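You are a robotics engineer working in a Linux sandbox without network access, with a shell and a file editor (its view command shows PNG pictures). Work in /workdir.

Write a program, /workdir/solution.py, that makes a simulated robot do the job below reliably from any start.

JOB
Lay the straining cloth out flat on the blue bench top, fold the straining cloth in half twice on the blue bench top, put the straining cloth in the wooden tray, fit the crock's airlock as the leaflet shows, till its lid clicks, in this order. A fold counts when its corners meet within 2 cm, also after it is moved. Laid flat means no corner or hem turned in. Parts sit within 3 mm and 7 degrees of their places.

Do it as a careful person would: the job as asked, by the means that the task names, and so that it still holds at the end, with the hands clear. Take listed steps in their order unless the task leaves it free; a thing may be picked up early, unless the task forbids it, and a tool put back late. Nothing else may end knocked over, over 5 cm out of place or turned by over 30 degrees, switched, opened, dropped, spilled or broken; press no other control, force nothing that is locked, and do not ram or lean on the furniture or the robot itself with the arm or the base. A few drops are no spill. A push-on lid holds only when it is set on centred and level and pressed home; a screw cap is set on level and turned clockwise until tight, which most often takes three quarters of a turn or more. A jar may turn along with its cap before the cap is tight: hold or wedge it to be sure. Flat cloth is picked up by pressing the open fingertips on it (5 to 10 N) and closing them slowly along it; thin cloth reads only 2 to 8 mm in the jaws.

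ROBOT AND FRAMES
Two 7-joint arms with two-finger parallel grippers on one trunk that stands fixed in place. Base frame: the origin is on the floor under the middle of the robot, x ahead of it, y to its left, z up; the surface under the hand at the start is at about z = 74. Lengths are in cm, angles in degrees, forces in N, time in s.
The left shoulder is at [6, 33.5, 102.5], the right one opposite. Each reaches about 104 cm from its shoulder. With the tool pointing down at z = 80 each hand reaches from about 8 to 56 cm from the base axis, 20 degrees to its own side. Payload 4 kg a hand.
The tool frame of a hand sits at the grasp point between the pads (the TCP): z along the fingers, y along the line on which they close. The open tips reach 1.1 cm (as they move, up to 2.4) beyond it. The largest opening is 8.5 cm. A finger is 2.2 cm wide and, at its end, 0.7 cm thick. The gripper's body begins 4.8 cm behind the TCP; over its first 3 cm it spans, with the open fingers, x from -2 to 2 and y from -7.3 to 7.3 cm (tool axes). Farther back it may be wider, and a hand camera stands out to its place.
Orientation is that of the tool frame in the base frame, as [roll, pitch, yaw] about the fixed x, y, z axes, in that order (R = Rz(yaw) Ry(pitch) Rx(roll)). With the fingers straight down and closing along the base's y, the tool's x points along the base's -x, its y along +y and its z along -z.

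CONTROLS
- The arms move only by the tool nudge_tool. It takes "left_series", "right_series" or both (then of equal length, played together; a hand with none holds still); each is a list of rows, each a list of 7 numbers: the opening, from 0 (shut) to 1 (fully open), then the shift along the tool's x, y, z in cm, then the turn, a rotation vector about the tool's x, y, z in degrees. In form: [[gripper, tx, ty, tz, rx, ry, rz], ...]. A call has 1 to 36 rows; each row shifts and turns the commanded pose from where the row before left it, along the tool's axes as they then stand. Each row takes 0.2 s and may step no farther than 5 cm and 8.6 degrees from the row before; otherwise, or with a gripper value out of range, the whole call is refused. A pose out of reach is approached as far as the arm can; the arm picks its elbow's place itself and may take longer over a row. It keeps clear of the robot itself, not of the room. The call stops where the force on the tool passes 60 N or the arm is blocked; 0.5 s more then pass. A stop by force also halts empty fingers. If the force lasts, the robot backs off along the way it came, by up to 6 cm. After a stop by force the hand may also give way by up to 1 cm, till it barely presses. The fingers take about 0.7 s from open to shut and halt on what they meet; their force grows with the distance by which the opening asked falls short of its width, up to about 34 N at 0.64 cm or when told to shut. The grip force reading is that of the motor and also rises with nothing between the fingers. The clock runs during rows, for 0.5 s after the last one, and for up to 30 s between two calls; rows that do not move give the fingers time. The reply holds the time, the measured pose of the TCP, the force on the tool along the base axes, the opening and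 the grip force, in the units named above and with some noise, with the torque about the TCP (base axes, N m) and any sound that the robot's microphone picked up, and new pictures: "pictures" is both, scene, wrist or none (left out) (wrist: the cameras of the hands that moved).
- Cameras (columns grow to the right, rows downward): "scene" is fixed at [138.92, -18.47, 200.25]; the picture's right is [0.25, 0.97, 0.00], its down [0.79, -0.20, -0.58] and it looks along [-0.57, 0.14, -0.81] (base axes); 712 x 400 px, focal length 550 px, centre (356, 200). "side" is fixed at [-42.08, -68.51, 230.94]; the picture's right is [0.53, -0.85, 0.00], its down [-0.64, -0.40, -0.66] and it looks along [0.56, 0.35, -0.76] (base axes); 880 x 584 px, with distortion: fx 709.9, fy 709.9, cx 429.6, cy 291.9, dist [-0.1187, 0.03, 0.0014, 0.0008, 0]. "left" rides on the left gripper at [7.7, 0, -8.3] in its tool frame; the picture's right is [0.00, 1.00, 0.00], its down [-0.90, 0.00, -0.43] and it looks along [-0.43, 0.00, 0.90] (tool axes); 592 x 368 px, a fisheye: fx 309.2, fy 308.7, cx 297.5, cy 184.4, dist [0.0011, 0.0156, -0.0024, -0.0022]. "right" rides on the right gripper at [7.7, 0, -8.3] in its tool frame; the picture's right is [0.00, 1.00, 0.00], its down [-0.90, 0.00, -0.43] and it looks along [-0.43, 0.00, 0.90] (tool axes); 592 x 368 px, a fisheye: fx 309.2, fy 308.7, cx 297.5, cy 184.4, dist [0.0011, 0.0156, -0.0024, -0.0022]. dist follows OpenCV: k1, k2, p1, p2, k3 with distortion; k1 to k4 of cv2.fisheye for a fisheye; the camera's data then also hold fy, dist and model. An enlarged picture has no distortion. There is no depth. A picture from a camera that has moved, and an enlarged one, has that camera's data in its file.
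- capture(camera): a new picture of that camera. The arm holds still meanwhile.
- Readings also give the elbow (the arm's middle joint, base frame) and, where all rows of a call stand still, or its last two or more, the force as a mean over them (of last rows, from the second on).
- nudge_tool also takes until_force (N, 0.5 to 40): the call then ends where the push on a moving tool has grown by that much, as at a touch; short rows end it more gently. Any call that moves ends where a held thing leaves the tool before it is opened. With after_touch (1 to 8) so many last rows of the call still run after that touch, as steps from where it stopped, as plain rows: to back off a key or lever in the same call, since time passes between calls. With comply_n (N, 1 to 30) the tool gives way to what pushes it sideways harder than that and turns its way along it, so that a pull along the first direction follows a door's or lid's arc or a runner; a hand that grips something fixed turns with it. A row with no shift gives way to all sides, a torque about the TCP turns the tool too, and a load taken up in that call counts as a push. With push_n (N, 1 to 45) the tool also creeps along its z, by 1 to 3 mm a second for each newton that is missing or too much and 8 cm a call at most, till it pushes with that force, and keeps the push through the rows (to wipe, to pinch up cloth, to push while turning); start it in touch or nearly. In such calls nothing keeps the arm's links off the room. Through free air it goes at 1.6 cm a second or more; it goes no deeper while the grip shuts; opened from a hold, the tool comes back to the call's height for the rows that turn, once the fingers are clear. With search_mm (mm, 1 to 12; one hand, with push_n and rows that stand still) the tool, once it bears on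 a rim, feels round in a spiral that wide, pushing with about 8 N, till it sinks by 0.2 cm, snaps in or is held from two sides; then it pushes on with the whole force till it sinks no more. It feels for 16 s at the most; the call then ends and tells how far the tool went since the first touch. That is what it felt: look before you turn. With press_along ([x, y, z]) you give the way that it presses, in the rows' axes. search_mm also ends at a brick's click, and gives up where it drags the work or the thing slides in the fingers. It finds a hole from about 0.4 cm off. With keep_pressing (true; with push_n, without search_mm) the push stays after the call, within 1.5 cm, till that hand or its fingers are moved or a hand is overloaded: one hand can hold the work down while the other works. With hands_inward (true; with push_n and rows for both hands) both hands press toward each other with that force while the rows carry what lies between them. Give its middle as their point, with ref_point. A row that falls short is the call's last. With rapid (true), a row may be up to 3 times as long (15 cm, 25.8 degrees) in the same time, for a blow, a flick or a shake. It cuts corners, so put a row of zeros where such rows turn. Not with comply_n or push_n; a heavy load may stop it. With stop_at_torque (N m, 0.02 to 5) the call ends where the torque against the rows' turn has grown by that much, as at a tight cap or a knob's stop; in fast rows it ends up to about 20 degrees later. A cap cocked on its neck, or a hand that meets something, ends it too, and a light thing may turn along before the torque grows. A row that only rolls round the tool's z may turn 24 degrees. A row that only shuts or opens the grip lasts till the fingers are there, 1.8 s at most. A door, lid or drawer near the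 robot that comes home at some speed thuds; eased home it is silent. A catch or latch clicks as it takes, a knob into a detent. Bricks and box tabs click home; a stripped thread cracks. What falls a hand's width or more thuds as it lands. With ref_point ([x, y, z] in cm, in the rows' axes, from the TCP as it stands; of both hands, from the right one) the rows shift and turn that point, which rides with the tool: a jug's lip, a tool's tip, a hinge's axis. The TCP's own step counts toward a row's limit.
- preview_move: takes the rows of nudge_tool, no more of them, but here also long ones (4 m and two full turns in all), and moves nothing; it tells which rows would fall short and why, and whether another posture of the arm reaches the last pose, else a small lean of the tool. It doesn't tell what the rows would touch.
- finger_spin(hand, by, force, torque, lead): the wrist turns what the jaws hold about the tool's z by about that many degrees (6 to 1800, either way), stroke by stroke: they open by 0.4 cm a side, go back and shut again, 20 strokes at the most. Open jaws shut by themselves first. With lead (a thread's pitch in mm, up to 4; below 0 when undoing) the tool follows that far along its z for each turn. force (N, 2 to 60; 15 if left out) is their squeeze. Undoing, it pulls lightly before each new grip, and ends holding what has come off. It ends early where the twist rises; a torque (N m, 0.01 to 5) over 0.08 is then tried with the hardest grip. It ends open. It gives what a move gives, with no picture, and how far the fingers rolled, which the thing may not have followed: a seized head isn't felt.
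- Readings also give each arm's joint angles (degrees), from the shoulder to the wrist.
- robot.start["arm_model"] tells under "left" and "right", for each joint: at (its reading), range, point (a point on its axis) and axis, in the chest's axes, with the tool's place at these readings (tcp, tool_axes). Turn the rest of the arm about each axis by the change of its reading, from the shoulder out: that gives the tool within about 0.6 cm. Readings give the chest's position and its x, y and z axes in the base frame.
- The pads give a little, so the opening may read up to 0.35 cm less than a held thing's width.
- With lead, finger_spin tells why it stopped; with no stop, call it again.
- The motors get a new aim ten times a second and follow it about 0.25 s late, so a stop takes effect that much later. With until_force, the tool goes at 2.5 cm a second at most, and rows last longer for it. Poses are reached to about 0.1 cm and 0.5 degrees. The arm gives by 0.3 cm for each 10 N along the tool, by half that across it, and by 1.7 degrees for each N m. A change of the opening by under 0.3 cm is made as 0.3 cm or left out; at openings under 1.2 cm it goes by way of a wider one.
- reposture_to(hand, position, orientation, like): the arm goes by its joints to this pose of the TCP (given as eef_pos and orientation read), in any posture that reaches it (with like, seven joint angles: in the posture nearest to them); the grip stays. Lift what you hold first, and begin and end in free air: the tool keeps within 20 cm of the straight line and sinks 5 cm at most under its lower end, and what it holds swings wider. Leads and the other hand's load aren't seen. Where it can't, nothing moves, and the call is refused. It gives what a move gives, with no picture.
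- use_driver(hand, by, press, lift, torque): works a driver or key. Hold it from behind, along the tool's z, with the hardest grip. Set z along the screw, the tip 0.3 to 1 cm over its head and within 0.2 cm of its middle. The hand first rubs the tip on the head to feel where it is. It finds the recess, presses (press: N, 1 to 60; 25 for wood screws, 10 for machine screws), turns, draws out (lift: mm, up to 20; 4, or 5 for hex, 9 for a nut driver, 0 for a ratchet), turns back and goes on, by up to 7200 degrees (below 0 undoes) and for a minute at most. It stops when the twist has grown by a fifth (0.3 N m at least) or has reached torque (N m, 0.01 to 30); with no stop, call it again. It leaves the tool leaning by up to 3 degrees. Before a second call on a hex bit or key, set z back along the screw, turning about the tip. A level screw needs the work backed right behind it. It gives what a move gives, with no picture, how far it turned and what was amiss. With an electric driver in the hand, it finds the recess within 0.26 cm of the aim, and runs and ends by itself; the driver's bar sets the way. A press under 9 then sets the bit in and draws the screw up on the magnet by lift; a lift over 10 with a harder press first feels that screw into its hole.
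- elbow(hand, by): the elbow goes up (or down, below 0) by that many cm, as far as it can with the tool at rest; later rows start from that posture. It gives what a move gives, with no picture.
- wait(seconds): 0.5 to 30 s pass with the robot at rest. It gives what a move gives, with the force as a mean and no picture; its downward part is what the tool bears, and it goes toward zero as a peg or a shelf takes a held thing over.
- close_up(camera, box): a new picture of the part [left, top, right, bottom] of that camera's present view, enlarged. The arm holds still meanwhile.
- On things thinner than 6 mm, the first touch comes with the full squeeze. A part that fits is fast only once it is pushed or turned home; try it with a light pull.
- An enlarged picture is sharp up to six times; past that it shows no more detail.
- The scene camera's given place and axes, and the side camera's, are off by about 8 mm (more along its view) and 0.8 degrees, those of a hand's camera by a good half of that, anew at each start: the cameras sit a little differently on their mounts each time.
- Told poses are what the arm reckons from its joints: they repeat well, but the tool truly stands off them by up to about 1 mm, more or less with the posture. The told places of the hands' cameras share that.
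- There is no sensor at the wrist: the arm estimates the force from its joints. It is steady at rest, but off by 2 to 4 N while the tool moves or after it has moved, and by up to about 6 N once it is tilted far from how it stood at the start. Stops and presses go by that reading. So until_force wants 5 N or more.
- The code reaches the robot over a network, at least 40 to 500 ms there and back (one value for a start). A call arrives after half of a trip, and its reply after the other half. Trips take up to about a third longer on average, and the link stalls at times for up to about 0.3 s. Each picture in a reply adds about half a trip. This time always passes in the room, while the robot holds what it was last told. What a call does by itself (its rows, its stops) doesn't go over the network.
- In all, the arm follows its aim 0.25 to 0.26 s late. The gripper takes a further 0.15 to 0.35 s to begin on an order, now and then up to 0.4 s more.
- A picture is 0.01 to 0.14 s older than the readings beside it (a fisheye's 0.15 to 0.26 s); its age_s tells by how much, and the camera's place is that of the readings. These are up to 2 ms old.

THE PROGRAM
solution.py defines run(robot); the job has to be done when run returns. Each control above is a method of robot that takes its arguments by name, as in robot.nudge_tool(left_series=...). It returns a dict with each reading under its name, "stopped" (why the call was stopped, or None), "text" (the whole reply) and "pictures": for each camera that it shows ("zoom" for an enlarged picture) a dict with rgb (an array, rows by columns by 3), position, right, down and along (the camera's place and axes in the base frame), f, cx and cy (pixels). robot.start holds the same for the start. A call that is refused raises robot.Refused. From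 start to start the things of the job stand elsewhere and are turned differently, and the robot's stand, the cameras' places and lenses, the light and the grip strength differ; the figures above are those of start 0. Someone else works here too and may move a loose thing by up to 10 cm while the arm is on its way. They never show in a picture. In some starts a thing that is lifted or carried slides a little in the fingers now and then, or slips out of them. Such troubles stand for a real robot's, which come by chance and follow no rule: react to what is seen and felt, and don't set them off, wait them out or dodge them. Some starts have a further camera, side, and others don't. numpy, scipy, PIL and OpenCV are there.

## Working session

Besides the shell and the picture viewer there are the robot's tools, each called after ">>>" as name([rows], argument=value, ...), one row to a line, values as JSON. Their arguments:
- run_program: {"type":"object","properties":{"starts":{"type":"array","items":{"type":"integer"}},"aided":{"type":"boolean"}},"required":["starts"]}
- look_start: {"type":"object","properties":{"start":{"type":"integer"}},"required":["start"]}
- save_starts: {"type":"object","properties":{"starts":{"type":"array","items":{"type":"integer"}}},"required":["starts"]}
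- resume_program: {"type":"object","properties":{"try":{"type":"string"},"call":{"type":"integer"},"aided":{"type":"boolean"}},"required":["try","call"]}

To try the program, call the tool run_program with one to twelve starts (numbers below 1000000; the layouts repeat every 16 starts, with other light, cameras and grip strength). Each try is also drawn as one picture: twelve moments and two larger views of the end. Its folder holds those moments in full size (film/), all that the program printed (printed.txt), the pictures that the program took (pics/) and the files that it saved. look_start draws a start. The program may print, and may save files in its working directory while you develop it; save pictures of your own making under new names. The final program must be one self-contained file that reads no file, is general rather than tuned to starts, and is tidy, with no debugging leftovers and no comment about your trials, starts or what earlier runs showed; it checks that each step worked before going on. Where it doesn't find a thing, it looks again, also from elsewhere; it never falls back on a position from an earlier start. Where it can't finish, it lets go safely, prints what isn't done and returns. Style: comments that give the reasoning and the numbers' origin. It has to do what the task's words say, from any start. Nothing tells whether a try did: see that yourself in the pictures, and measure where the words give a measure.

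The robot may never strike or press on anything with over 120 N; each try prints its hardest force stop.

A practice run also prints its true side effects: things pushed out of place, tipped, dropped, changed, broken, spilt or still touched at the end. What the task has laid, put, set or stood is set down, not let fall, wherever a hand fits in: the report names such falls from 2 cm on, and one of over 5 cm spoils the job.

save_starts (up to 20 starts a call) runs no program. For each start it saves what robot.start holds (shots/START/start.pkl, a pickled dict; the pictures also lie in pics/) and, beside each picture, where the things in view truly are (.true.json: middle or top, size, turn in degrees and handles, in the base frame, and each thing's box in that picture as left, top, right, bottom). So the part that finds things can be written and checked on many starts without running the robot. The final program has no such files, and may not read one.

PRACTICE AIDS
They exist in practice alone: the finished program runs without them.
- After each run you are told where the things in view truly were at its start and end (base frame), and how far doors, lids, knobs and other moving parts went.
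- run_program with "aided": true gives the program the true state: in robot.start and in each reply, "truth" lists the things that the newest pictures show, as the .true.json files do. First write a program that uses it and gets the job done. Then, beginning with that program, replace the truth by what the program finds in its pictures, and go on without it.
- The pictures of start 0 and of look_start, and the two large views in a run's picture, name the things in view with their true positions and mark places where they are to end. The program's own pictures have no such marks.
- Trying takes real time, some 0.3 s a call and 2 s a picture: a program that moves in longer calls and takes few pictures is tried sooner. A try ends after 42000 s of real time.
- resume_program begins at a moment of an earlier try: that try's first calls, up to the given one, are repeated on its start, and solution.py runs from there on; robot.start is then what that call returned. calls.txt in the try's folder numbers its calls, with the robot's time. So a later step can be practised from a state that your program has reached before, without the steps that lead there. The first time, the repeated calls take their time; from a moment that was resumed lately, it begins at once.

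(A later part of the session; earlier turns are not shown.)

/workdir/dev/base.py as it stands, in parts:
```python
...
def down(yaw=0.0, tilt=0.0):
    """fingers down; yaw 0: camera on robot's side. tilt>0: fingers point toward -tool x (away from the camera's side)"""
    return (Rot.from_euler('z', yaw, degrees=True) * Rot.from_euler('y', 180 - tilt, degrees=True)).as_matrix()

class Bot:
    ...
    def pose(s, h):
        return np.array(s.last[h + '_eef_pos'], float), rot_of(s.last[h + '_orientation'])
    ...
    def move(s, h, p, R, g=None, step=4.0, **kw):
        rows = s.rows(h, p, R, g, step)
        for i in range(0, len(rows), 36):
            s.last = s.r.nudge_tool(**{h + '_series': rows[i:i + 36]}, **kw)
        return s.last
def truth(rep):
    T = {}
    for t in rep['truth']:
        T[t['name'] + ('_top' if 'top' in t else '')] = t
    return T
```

View /workdir/v/a.png

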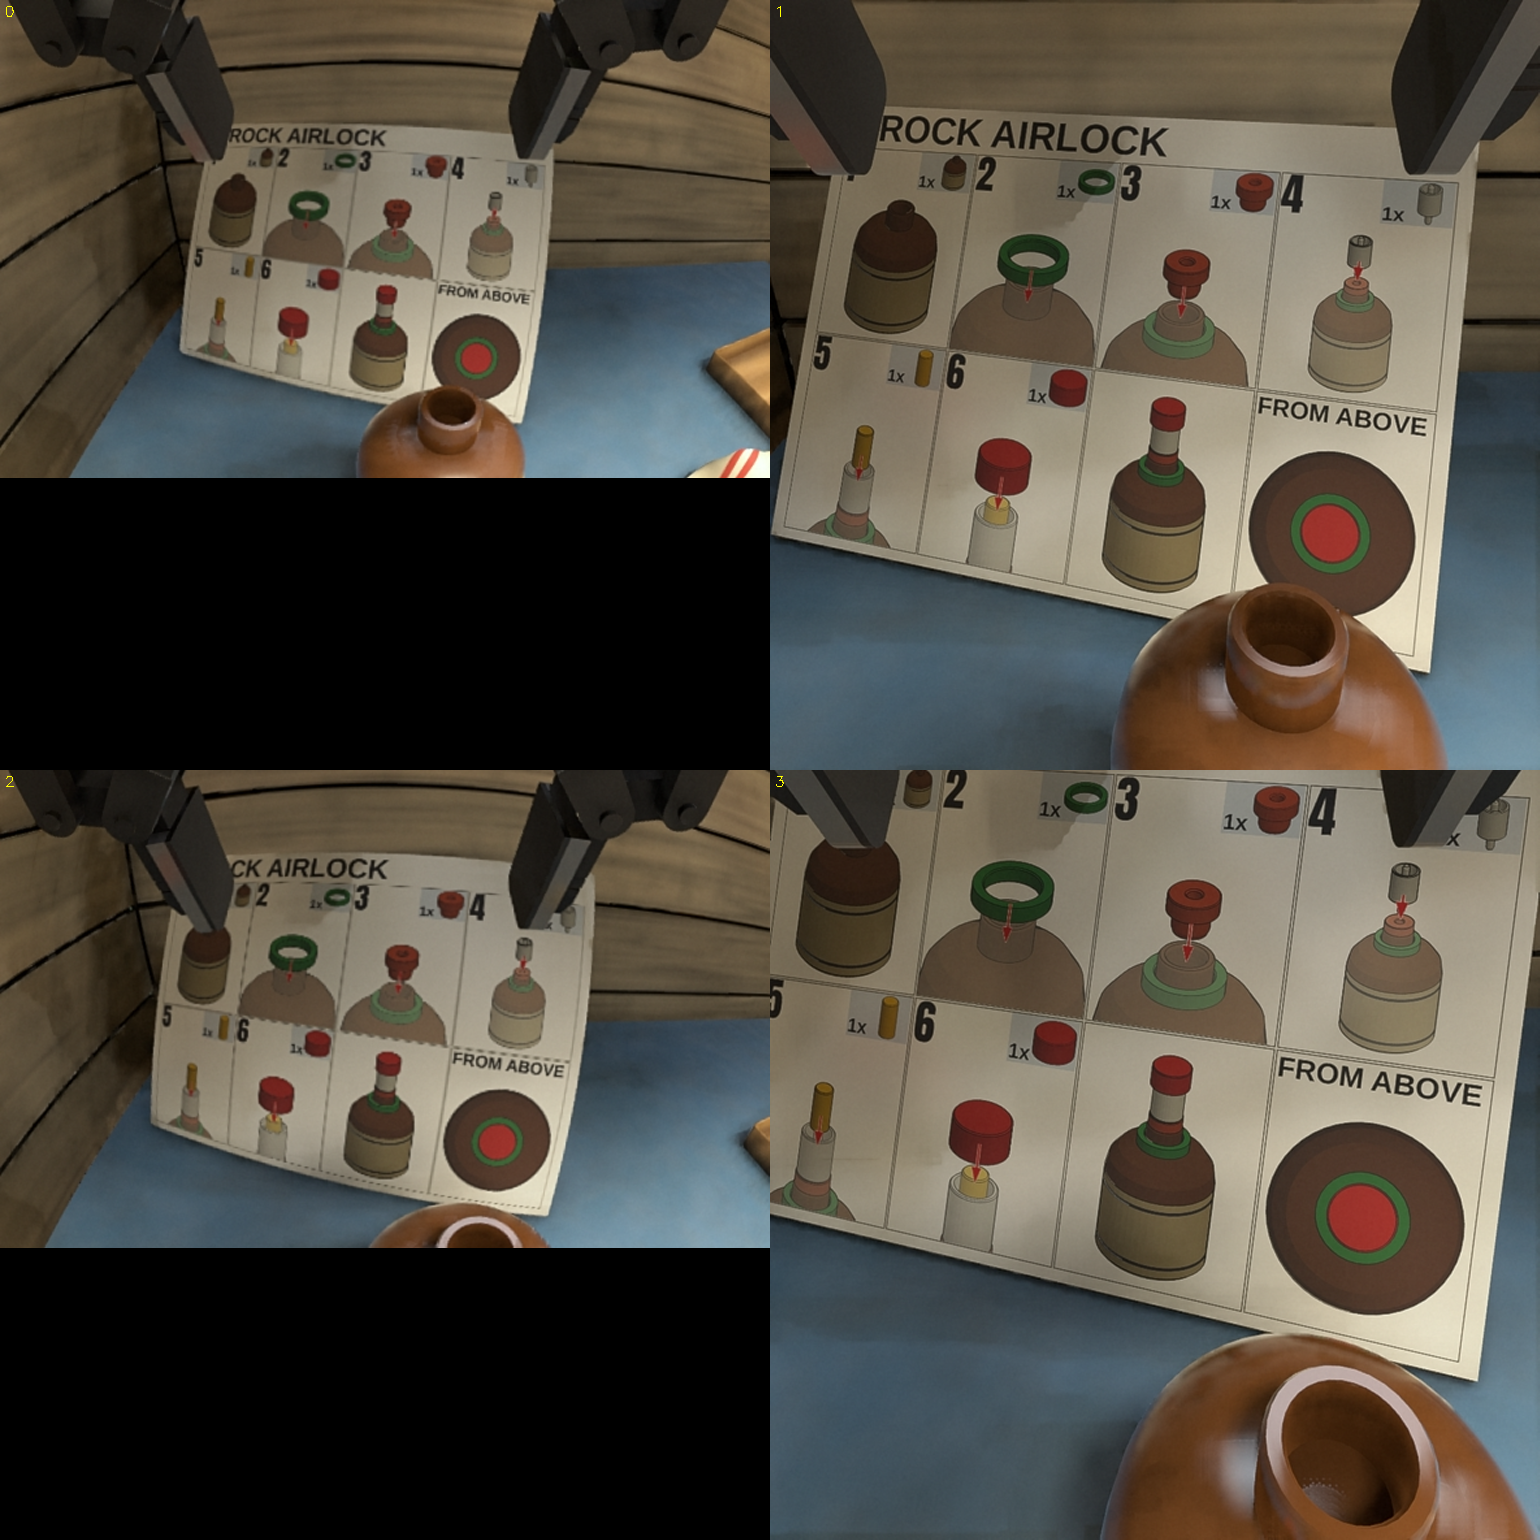

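View /workdir/v/b.png

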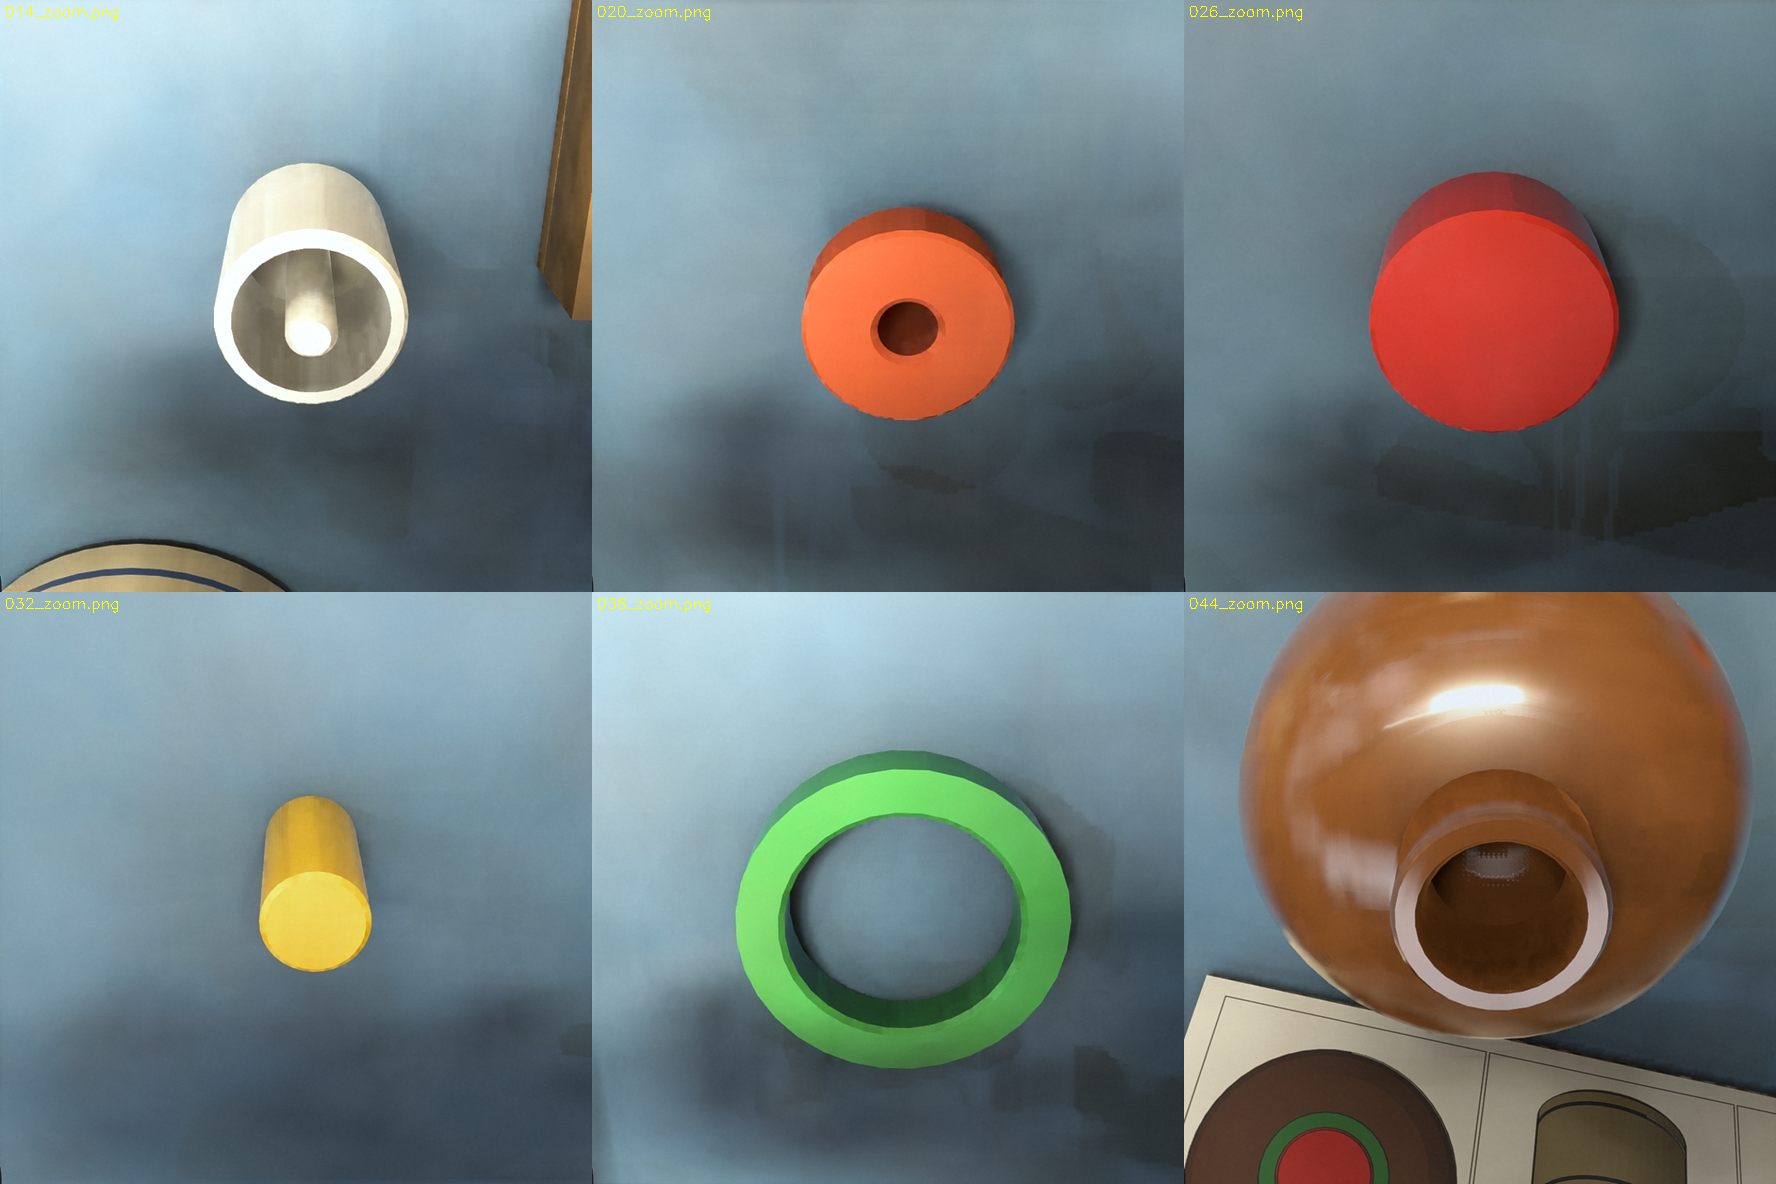

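```bash
cd /workdir; cat >> dev/base.py <<'E'
def both(b, L=None, R=None, step=4.0, n=None, **kw):
    """L, R = (p, Rm, g)"""
    t = {h: v for h, v in (('left', L), ('right', R)) if v is not None}
    if n is None:
        g0 = dict(b.g)
        n = max(len(b.rows(h, v[0], v[1], v[2], step)) for h, v in t.items())
    rows = {h: b.rows(h, v[0], v[1], v[2], n=n) for h, v in t.items()}
    for i in range(0, n, 36):
        b.last = b.r.nudge_tool(**{h + '_series': r[i:i + 36] for h, r in rows.items()}, **kw)
    return b.last
def st(b, h, tag=''):
    r = b.last
    print(tag, h, 't', r['time'], r[h + '_eef_pos'], r[h + '_orientation'], 'F', r[h + '_contact_force'], 'gap', r[h + '_finger_gap'], r[h + '_gripper_force'], r['stopped'])
def cloth(rep):
    for t in rep.get('truth', []):
        if 'cloth' in t['name']:
            return t
E
cat > dev/e2.py <<'E'
def run(robot):
    b = Bot(robot)
    T = truth(robot.start)
    h='right'
    b.move(h, [44, -28, 80], down(0, 0))
    for g in (1,0.75,0.5,0.3,0.0):
        b.move(h, [44, -28, 77.5], down(0, 0), g)
        b.last = robot.nudge_tool(right_series=[[g,0,0,0,0,0,0]]*4); st(b,h,'free')
        b.last = robot.nudge_tool(right_series=[[g,0,0,0.25,0,0,0]]*14, until_force=6); st(b,h,'touch')
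        b.last = robot.nudge_tool(right_series=[[g,0,0,0,0,0,0]]*3); st(b,h,'still')
        b.last = robot.nudge_tool(right_series=[[g,0,0,0.2,0,0,0]]+[[g,0,0,0,0,0,0]]*3); st(b,h,'+2mm')
        b.last = robot.nudge_tool(right_series=[[g,0,0,0,0,0,0]]*3); st(b,h,'still')
    print(b.last['text'])
    b.move(h, [44, -28, 90], down(0, 0), 0.4)
    print(robot.preview_move(left_series=b.rows('left',[76,16,100],down(0,0)))['text'])
    print(robot.preview_move(left_series=b.rows('left',[76,16,100],down(0,20)))['text'])
    C = np.array(T['straining cloth']['own_corners'])
    pl = C[3]+[-1.8,-0.6,0]; pr = C[2]+[0.3,1.8,0]
    Rl = down(0,0); Rr=down(0,0)
    both(b, ([pl[0],pl[1],86],Rl,0.4), ([pr[0],pr[1],86],Rr,0.4))
    r=robot.capture(camera='left'); r=robot.capture(camera='right')
    for h,p,R in (('left',pl,Rl),('right',pr,Rr)):
        b.move(h,[p[0],p[1],77.5],R); st(b,h,'above')
        b.last = robot.nudge_tool(**{h+'_series':[[0.4,0,0,0,0,0,0]]*3}, push_n=7); st(b,h,'push')
        b.last = robot.nudge_tool(**{h+'_series':[[g,0,0,0,0,0,0] for g in np.linspace(0.35,0,8)]+[[0,0,0,0,0,0,0]]*3}, push_n=7); st(b,h,'shut')
        b.g[h]=0
        b.move(h,[p[0],p[1],80],R, pictures='wrist'); st(b,h,'up')
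        print(cloth(b.last))
    both(b, ([56,pl[1],112],Rl,0), ([56,pr[1],112],Rr,0), pictures='both'); st(b,'left'); st(b,'right'); print(cloth(b.last))
    robot.capture(camera='side')
    for w in (26,28,30,32):
        both(b, ([56,-9+w/2,112],Rl,0), ([56,-9-w/2,112],Rr,0), n=4); 
        b.last=robot.wait(seconds=0.6); st(b,'left',w); st(b,'right',w)
        print(cloth(robot.capture(camera='side')))
        if abs(b.last['left_contact_force'][1]-b.last['right_contact_force'][1])>12: break
E
cat dev/base.py dev/e2.py > solution.py
```

```text
(no output)
```

>>> run_program(starts=[2], aided=true)

```text
start 2: the program ran to its end; ended at 92 s after 59 calls; force stops 0; side effects: straining cloth is still touched; picture: runs/003_start2/film.png
truly, at the start (base frame, cm): straining cloth middle [54.4, -10.2, 76.0], its own corners [[45.7, -6.3, 74.1], [44.2, -15.3, 77.3], [58.0, -20.3, 74.1], [63.6, 2.7, 74.1]], 29% lying open; blue bench top top [72.0, -4.9, 74.0], turned -90.0 degrees; wooden tray top [60.4, -44.0, 74.4], turned -63.0 degrees; cider crock middle [74.3, 15.8, 81.6], turned 157.0 degrees; green neck ring middle [55.9, 20.1, 74.5], turned 99.0 degrees; rubber bung middle [60.6, 29.5, 75.4], turned -63.0 degrees; airlock cup middle [50.2, 14.8, 75.7], turned 83.0 degrees; yellow float middle [64.0, 35.2, 76.0], turned 131.0 degrees; red airlock lid middle [62.7, 42.4, 75.1], turned -14.0 degrees; drilled block middle [45.5, 36.1, 75.5], turned -90.0 degrees
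truly, at the end (base frame, cm): straining cloth middle [55.9, 0.8, 85.0], its own corners [[52.8, 1.3, 74.1], [55.0, -18.2, 74.1], [56.8, 13.9, 78.6], [57.6, 7.5, 109.0]], 29% lying open; blue bench top top [72.0, -4.9, 74.0], turned -90.0 degrees; wooden tray top [60.4, -44.0, 74.4], turned -63.0 degrees; cider crock middle [74.3, 15.8, 81.6], turned 157.0 degrees; green neck ring middle [55.9, 20.1, 74.5], turned 99.0 degrees; rubber bung middle [60.6, 29.5, 75.4], turned -63.0 degrees; airlock cup middle [50.2, 14.8, 75.7], turned 83.0 degrees; yellow float middle [64.0, 35.2, 76.0], turned 131.0 degrees; red airlock lid middle [62.7, 42.4, 75.1], turned -14.0 degrees; wooden tray middle [60.4, -44.0, 75.7], turned -63.0 degrees
orners': [[45.7, -6.3, 74.1], [44.2, -15.3, 77.2], [57.7, -21.4, 74.3], [63.5, 2.4, 76.5]], 'lies_open': 0.32}
 left t 78.7 [56.04, 1.93, 112.02] [179.8, 0.0, -179.5] F [0.6, -1.4, -0.7] gap 0.17 11.7 None
 right t 78.7 [55.97, -18.39, 112.15] [179.8, 0.3, -179.9] F [-0.3, 2.3, -2.7] gap 0.0 9.1 None
{'name': 'straining cloth', 'centre': [55.3, -1.8, 85.0], 'corners': [[43.5, -5.6, 74.6], [54.1, -19.6, 74.1], [63.2, 4.6, 75.7], [59.1, 15.6, 80.5]], 'top_z': 110.0, 'own_corners': [[50.9, -2.2, 74.1], [54.1, -19.6, 74.1], [59.1, 15.6, 80.5], [57.7, 2.5, 109.0]], 'lies_open': 0.24}
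26 left t 82.0 [55.98, 4.03, 111.94] [-180.0, -0.4, 180.0] F [-1.1, -0.8, -1.5] gap 0.17 12.2 None
26 right t 82.0 [56.0, -21.98, 111.91] [-179.6, -0.1, 180.0] F [0.0, 1.4, -0.6] gap 0.0 9.5 None
{'name': 'straining cloth', 'centre': [55.6, -1.2, 84.8], 'corners': [[44.1, -4.6, 74.5], [54.1, -19.5, 74.1], [64.9, 4.3, 75.0], [55.8, 11.2, 78.6]], 'top_z': 109.9, 'own_corners': [[52.4, -1.2, 74.1], [54.1, -19.5, 74.1], [55.8, 11.2, 78.6], [57.6, 4.6, 108.9]], 'lies_open': 0.26}
28 left t 85.1 [56.03, 4.93, 112.08] [179.9, 0.4, 179.9] F [-1.1, -0.3, -0.8] gap 0.17 12.3 None
28 right t 85.1 [56.04, -23.08, 112.01] [179.7, -0.1, 180.0] F [-0.5, 1.3, -0.7] gap 0.0 9.4 None
{'name': 'straining cloth', 'centre': [55.8, -0.7, 85.0], 'corners': [[43.9, -3.7, 74.7], [54.2, -19.2, 74.1], [65.4, 4.4, 75.2], [56.6, 11.9, 78.7]], 'top_z': 110.1, 'own_corners': [[52.6, -0.3, 74.1], [54.2, -19.2, 74.1], [56.6, 11.9, 78.7], [57.7, 5.5, 109.1]], 'lies_open': 0.27}
30 left t 88.3 [55.98, 6.11, 111.94] [-179.7, 0.0, 179.8] F [-1.5, -0.8, 0.0] gap 0.17 12.3 None
30 right t 88.3 [56.01, -23.97, 112.01] [-179.9, -0.1, 179.9] F [2.0, -0.4, 0.6] gap 0.0 9.2 None
{'name': 'straining cloth', 'centre': [55.8, 0.0, 84.9], 'corners': [[43.8, -3.2, 74.8], [54.5, -18.9, 74.1], [65.4, 4.8, 75.1], [56.8, 12.7, 78.4]], 'top_z': 109.9, 'own_corners': [[52.7, 0.1, 74.1], [54.5, -18.9, 74.1], [56.8, 12.7, 78.4], [57.6, 6.6, 108.9]], 'lies_open': 0.28}
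32 left t 91.3 [55.98, 6.99, 112.05] [179.9, -0.4, 179.8] F [-0.8, -0.7, -0.2] gap 0.17 12.1 None
32 right t 91.3 [55.93, -24.99, 111.99] [-179.9, -0.1, 179.9] F [0.5, 2.0, -0.1] gap 0.0 9.2 None
{'name': 'straining cloth', 'centre': [55.9, 0.8, 85.0], 'corners': [[43.9, -2.2, 74.9], [55.0, -18.2, 74.1], [65.2, 5.6, 75.2], [56.8, 13.8, 78.5]], 'top_z': 110.0, 'own_corners': [[52.8, 1.3, 74.1], [55.0, -18.2, 74.1], [56.8, 13.8, 78.5], [57.6, 7.5, 109.0]], 'lies_open': 0.29}
```

```bash
cd /workdir; head -c 7500 runs/003_start2/printed.txt
```

```text
free right t 4.8 [43.97, -28.02, 77.52] [-180.0, 0.0, 180.0] F [-0.6, 1.2, -0.1] gap 8.53 0.2 None
touch right t 7.9 [43.98, -28.02, 75.09] [-180.0, 0.0, 180.0] F [0.2, 1.2, 2.2] gap 8.53 0.7 stopped in row 12 (right hand): the force on the tool changed by as much as was asked; the commanded pose now lies on the row's line, as far along as the tool got
still right t 9.2 [44.0, -28.03, 75.1] [-180.0, 0.0, 180.0] F [0.5, 1.2, 1.3] gap 8.53 0.5 None
+2mm right t 10.7 [44.01, -28.02, 75.09] [-180.0, 0.0, 180.0] F [-0.3, 0.9, 5.7] gap 8.53 0.6 None
still right t 12.0 [44.01, -28.02, 75.09] [-180.0, 0.0, 180.0] F [-0.4, 1.0, 5.7] gap 8.53 0.7 None
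free right t 14.8 [44.01, -27.93, 77.29] [-180.0, 0.0, 180.0] F [0.1, 0.6, -0.2] gap 6.45 0.0 None
touch right t 17.1 [44.03, -27.99, 75.79] [-180.0, 0.0, 180.0] F [1.1, 1.9, 0.9] gap 6.45 0.0 stopped in row 8 (right hand): the force on the tool changed by as much as was asked; the commanded pose now lies on the row's line, as far along as the tool got
still right t 18.4 [44.04, -28.0, 75.79] [-180.0, 0.0, 180.0] F [1.1, 1.9, 0.2] gap 6.45 0.1 None
+2mm right t 19.9 [44.04, -27.99, 75.78] [-180.0, 0.0, 180.0] F [0.2, 1.6, 4.8] gap 6.45 0.6 None
still right t 21.2 [44.04, -27.99, 75.78] [-180.0, 0.0, 180.0] F [0.1, 1.7, 4.8] gap 6.45 0.3 None
free right t 24.0 [43.94, -27.97, 77.25] [-180.0, 0.0, 180.0] F [-1.1, 0.3, -0.4] gap 4.24 0.0 None
touch right t 26.1 [43.95, -27.94, 76.23] [-180.0, 0.0, 180.0] F [0.0, 1.6, 0.3] gap 4.24 0.0 stopped in row 7 (right hand): the force on the tool changed by as much as was asked; the commanded pose now lies on the row's line, as far along as the tool got
still right t 27.4 [44.02, -27.99, 76.22] [-180.0, 0.0, 180.0] F [0.2, 0.7, -0.2] gap 4.24 0.0 None
+2mm right t 28.8 [44.02, -27.99, 76.22] [-180.0, 0.0, 180.0] F [-0.7, 0.5, 4.4] gap 4.24 0.0 None
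still right t 30.1 [44.02, -27.99, 76.22] [-180.0, 0.0, 180.0] F [-0.8, 0.5, 4.5] gap 4.24 0.0 None
free right t 33.1 [43.98, -28.01, 77.32] [-180.0, 0.0, 180.0] F [2.3, 2.0, -0.7] gap 2.6 0.1 None
touch right t 34.9 [44.0, -27.97, 76.38] [-180.0, 0.0, 180.0] F [0.5, 2.4, 0.6] gap 2.6 0.2 stopped in row 5 (right hand): the force on the tool changed by as much as was asked; the commanded pose now lies on the row's line, as far along as the tool got
still right t 36.1 [44.02, -27.99, 76.38] [-180.0, 0.0, 180.0] F [0.7, 2.2, -0.1] gap 2.6 0.1 None
+2mm right t 37.6 [44.02, -27.99, 76.38] [-180.0, 0.1, 180.0] F [0.8, 3.3, 4.2] gap 2.6 0.0 None
still right t 38.9 [44.02, -27.99, 76.38] [-180.0, 0.1, 180.0] F [0.7, 3.3, 4.3] gap 2.6 0.0 None
free right t 42.0 [43.94, -28.04, 77.3] [-179.6, -0.1, -179.9] F [-0.1, 2.2, -0.2] gap 0.0 33.1 None
touch right t 43.9 [43.95, -27.97, 76.4] [-179.6, -0.1, -179.9] F [0.0, 1.7, 0.6] gap 0.0 33.2 stopped in row 6 (right hand): the force on the tool changed by as much as was asked; the commanded pose now lies on the row's line, as far along as the tool got
still right t 45.1 [43.96, -27.99, 76.4] [-179.6, -0.1, -179.9] F [0.4, 1.5, 0.2] gap 0.0 33.8 None
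+2mm right t 46.6 [43.96, -27.99, 76.39] [-179.6, 0.0, -179.9] F [-0.6, 1.3, 4.6] gap 0.0 33.5 None
still right t 47.9 [43.96, -27.99, 76.39] [-179.6, 0.0, -179.9] F [-0.7, 1.4, 4.6] gap 0.0 33.7 None
time: 47.9
left_eef_pos: [50.22, 20.79, 104.73]
left_orientation: [-179.9, 0.1, -179.9]
left_contact_force: [0.0, -0.1, 0.3]
left_mean force: [0.05, -0.15, 0.27]
left_ft_torque: [0.05, 0.09, -0.02]
left_finger_gap: 8.53
left_gripper_force: 0.1
left_joint angles: [-17.9, 30.5, -56.0, 79.0, 25.0, 83.4, 142.8]
left_elbow: [25.6, 40.2, 138.99]
right_eef_pos: [43.96, -27.99, 76.39]
right_orientation: [-179.6, 0.0, -179.9]
right_contact_force: [-0.7, 1.4, 4.6]
right_mean force: [-0.63, 1.32, 4.68]
right_ft_torque: [-0.17, -0.05, -0.03]
right_finger_gap: 0.0
right_gripper_force: 33.7
right_joint angles: [-8.7, 40.0, -23.1, 117.9, 32.8, 28.5, 141.2]
right_elbow: [32.49, -37.59, 134.9]
right joints allow a turn about the tool's z of: [360.0, -70.0]
chest position: [0.01, 0.0, 102.48]
chest axes: [[1.0, 0.0, 0.0001], [0.0, 1.0, 0.0], [-0.0001, 0.0, 1.0]]
left hand would fall short: row 6, 7 (row 6: joint 4 at its end (1 is at the shoulder); short by 0.7 cm and 0.0 degrees; no clear posture reaches the last pose from here; it does with the tool turned by [0.0, -30.0, 0.0] degrees about the base axes)
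every row is in reach
above left t 54.0 [61.78, 2.2, 77.48] [179.6, 0.0, 179.6] F [-0.4, 1.9, -1.6] gap 3.4 0.1 None
push left t 55.3 [61.72, 2.22, 76.48] [179.7, 0.0, 179.7] F [-1.1, 0.9, 1.5] gap 3.4 0.3 None
shut left t 63.4 [61.85, 1.96, 76.53] [-179.5, 0.3, 179.5] F [-0.9, -0.9, 7.2] gap 0.21 13.6 None
up left t 64.3 [61.71, 2.35, 79.41] [179.5, -0.2, -180.0] F [0.2, 2.3, 0.5] gap 0.21 14.0 None
{'name': 'straining cloth', 'centre': [54.6, -9.9, 76.1], 'corners': [[42.1, -8.7, 74.2], [57.7, -20.6, 74.1], [69.9, -5.7, 75.2], [64.4, 2.4, 77.6]], 'top_z': 81.4, 'own_corners': [[45.7, -6.3, 74.1], [44.2, -15.3, 77.3], [57.7, -20.6, 74.1], [63.4, 2.4, 76.4]], 'lies_open': 0.3}
above right t 65.6 [58.29, -18.46, 77.5] [179.9, -0.2, -179.9] F [0.5, 2.2, -0.3] gap 3.4 0.0 None
push right t 66.9 [58.33, -18.47, 76.84] [179.9, -0.1, -179.9] F [0.4, 3.0, -0.1] gap 3.4 0.1 None
shut right t 75.2 [58.48, -18.47, 76.54] [180.0, 0.5, 179.9] F [0.1, -0.3, 7.2] gap 0.0 9.2 None
up right t 76.1 [58.09, -18.55, 79.51] [179.8, -0.6, 180.0] F [0.7, 1.9, 0.1] gap 0.0 9.1 None
{'name': 'straining cloth', 'centre': [54.6, -9.9, 75.9], 'corners': [[42.1, -8.7, 74.2], [57.7, -21.4, 74.3], [67.5, -15.6, 74.2], [64.5, 2.4, 77.6]], 'top_z': 80.8, 'own_corners': [[45.7, -6.3, 74.1], [44.2, -15.3, 77.2], [57.7, -21.4, 74.3], [63.5, 2.4, 76.5]], 'lies_open': 0.32}
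 left t 78.7 [56.04, 1.93, 112.02] [179.8, 0.0, -179.5] F [0.6, -1.4, -0.7] gap 0.17 11.7 None
 right t 78.7 [55.97, -18.39, 112.15] [179.8, 0.3, -179.9] F [-0.3, 2.3, -2.7] gap 0.0 9.1 None
{'name': 'straining cloth', 'centre': [55.3, -1.8, 85.0], 'corners': [[43.5, -5.6, 74.6], [54.1, -19.6, 74.1], [63.2, 4.6, 75.7], [59.1, 15.6, 80.5]], 'top_z': 110.0, 'own_corners': [[50.9, -2.2, 74.1], [54.1, -19.6, 74.1], [59.1, 15.6, 80.5], [57.7, 2.5, 109.0]], 'lies_open': 0.24}
26 left t 82.0 [55.98, 4.03, 111.94] [-180.0, -0.4, 180.0] F [-1.1, -0.8, -1.5] gap 0.17 12.2 None
26 right t 82.0 [56.0, -21.98, 111.91] [-179.6, -0.1, 180.0] F [0.0, 1.4, -0.6] gap 0.0 9.5 None
{'name': 'straining cloth', 'centre': [55.6, -1.2, 84.8], 'corners': [[44.1, -4.6, 74.5], [54.1, -19.5, 74.1], [64.9, 4.3, 75.0], [55.8, 11.2, 78.6]], 'top_z': 109.9, 'own_corners': [[52.4, -1.2, 74.1], [54.1, -19.5, 74.1], [55.8, 11.2, 78.6], [57.6, 4.6, 108.9]], 'lies_open': 0.26}
28 left t 85.1 [56.03, 4.93, 112.08] [179.9, 0.4, 179.9] F [-1.1, -0.3, -0.8] gap 0.17 12.3 None
28 right t 85.1 [56.04, -23.08, 112.01] [179.7, -0.1, 180.0] F [-0.5, 1.3, -0.7] gap 0.0 9.4 None
{'name': 'straining cloth', 'centre': [55.8, -0.7, 85.0], 'corners': [[43.9, -3.7, 74.7], [54.2, -19.2, 74.1], [65.4, 4.4, 75.2], [56.6, 11.9, 78.7]], 'top_z': 110.1, 'own_corners': [[52.6, -0.3, 74.1], [54.2, -19.2, 74.1], [56.6, 11.9, 78.7], [57.7, 5.5, 109.1]], 'lies_open': 0.27}
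30 left t 88.3 [55.98, 6.11, 111.94] [-179.7, 0.0, 179.8] F [-1.5, -0.8, 0.0] gap 0.17 12.3 None
30 right t 88.3 [56.01, -23.97, 112.01] [-179.9, -0.1, 179.9] F [2.0, -0.4, 0.6] gap 0.0 9.2 None
{'name': 'straining cloth', 'centre': [55.8, 0.0, 84.9], 'corners': [[43.8, -3.2, 74.8], [54.5, -18.9, 74.1], [65.4, 4.8, 75.1], [56.8, 12.7, 78
```

View /workdir/runs/003_start2/film.png

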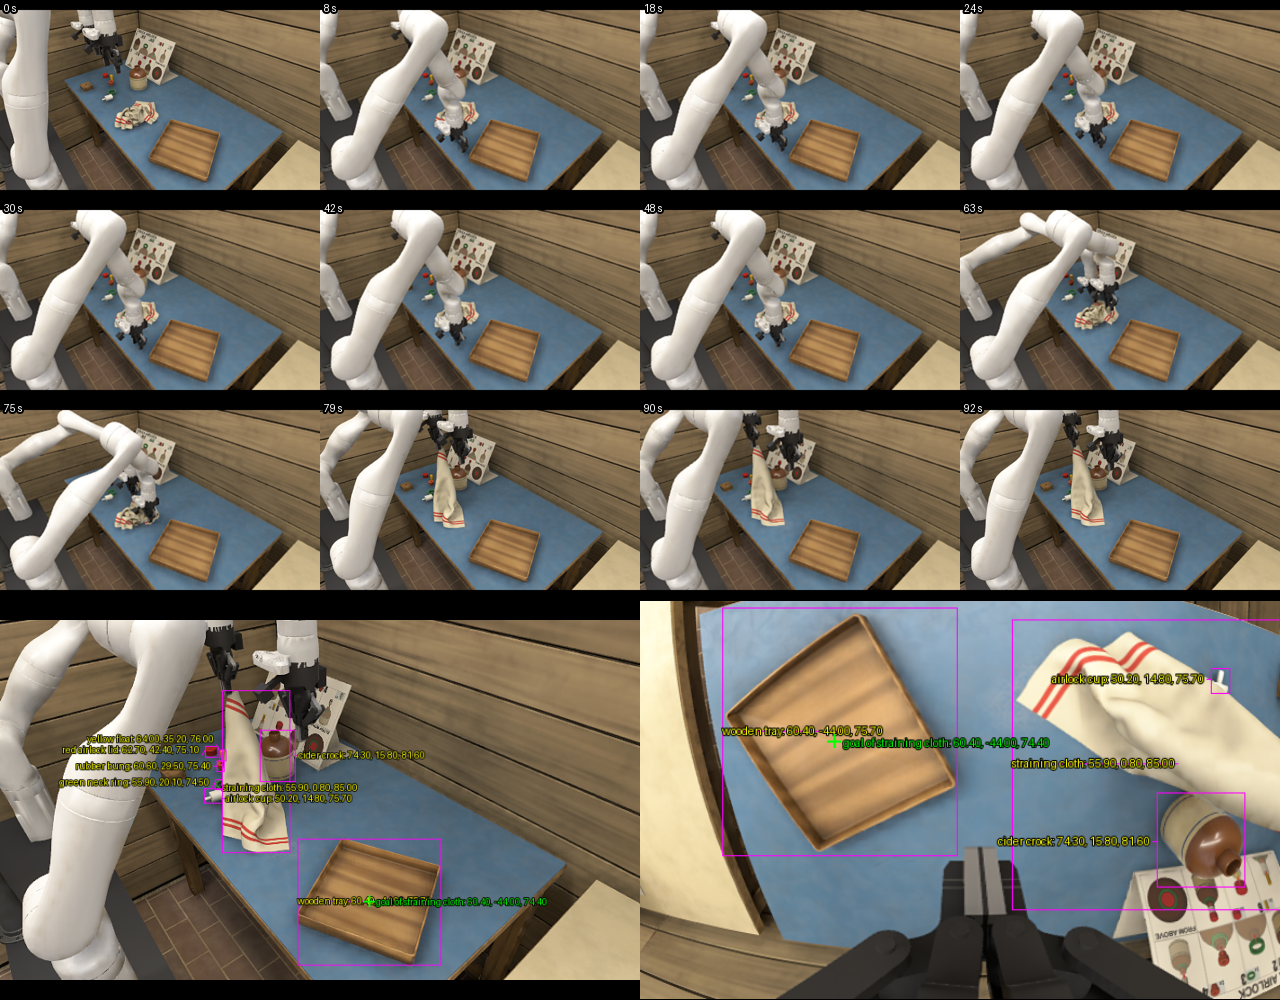

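```bash
cd /workdir; which gcc g++ cc clang; python3 -V; python3 -c "
import pkgutil; print([m.name for m in pkgutil.iter_modules() if 'site-packages' in str(m.module_finder) or 'dist-packages' in str(m.module_finder)])"
cat >> dev/base.py <<'E'
def project(pic, P):
    P = np.atleast_2d(P) - pic['position']
    x, y, z = P @ pic['right'], P @ pic['down'], P @ pic['along']
    if pic.get('model') == 'fisheye':
        r = np.hypot(x, y) + 1e-9; t = np.arctan2(r, z); k = pic['dist']
        s = t * (1 + k[0]*t**2 + k[1]*t**4 + k[2]*t**6 + k[3]*t**8) / r
        return np.c_[pic['cx'] + pic['f']*x*s, pic['cy'] + pic['fy']*y*s]
    return np.c_[pic['cx'] + pic['f']*x/z, pic['cy'] + pic['f']*y/z]
def hand_pic(b, h):
    p, R = b.pose(h); q = dict(b.r.start['pictures'][h])
    q['position'] = p + R @ [7.7,0,-8.3]; q['right'] = R @ [0,1,0]; q['down'] = R @ [-0.903,0,-0.43]; q['along'] = R @ [-0.43,0,0.903]
    return q
def zoom_at(b, h, P, half):
    q = hand_pic(b, h); u, v = project(q, P)[0]
    s = half / np.linalg.norm(np.array(P) - q['position']) * q['f']
    H, W = q['rgb'].shape[:2]
    box = [int(max(0,u-s)), int(max(0,v-s)), int(min(W,u+s)), int(min(H,v+s))]
    return b.r.close_up(camera=h, box=box)
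E
cat > dev/e3.py <<'E'
import pickle
def run(robot):
    b = Bot(robot)
    T = truth(robot.start)
    c = np.array(T['straining cloth']['centre'])
    k = np.array(T['cider crock']['centre'])
    out=[]
    out.append(both(b, ([54,k[1]+8,112],down(0,0),1), ([54,c[1]-14,112],down(0,0),1)))
    out.append(robot.capture(camera='left')); out.append(robot.capture(camera='right'))
    out.append(both(b, ([54,c[1]+32,108],down(0,0),1), ([c[0]+4,c[1],102],down(0,-10),1)))
    out.append(zoom_at(b,'right',c,17))
    out.append(both(b, ([c[0]+4,c[1]+8,102],down(0,-10),1), ([50,c[1]-25,108],down(0,0),1)))
    out.append(zoom_at(b,'left',c,17))
    pickle.dump(out,open('survey.pkl','wb'))
E
cat dev/base.py dev/e3.py > solution.py
```

```text
Python 3.13.15
['OpenGL', 'PIL', 'absl', 'etils', 'fsspec', 'glfw', 'importlib_resources', 'mujoco', 'numpy', 'scipy', 'typing_extensions', 'zipp']
which: no gcc in (/usr/local/sbin:/usr/local/bin:/usr/sbin:/usr/bin:/sbin:/bin)
which: no g++ in (/usr/local/sbin:/usr/local/bin:/usr/sbin:/usr/bin:/sbin:/bin)
which: no cc in (/usr/local/sbin:/usr/local/bin:/usr/sbin:/usr/bin:/sbin:/bin)
which: no clang in (/usr/local/sbin:/usr/local/bin:/usr/sbin:/usr/bin:/sbin:/bin)
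```

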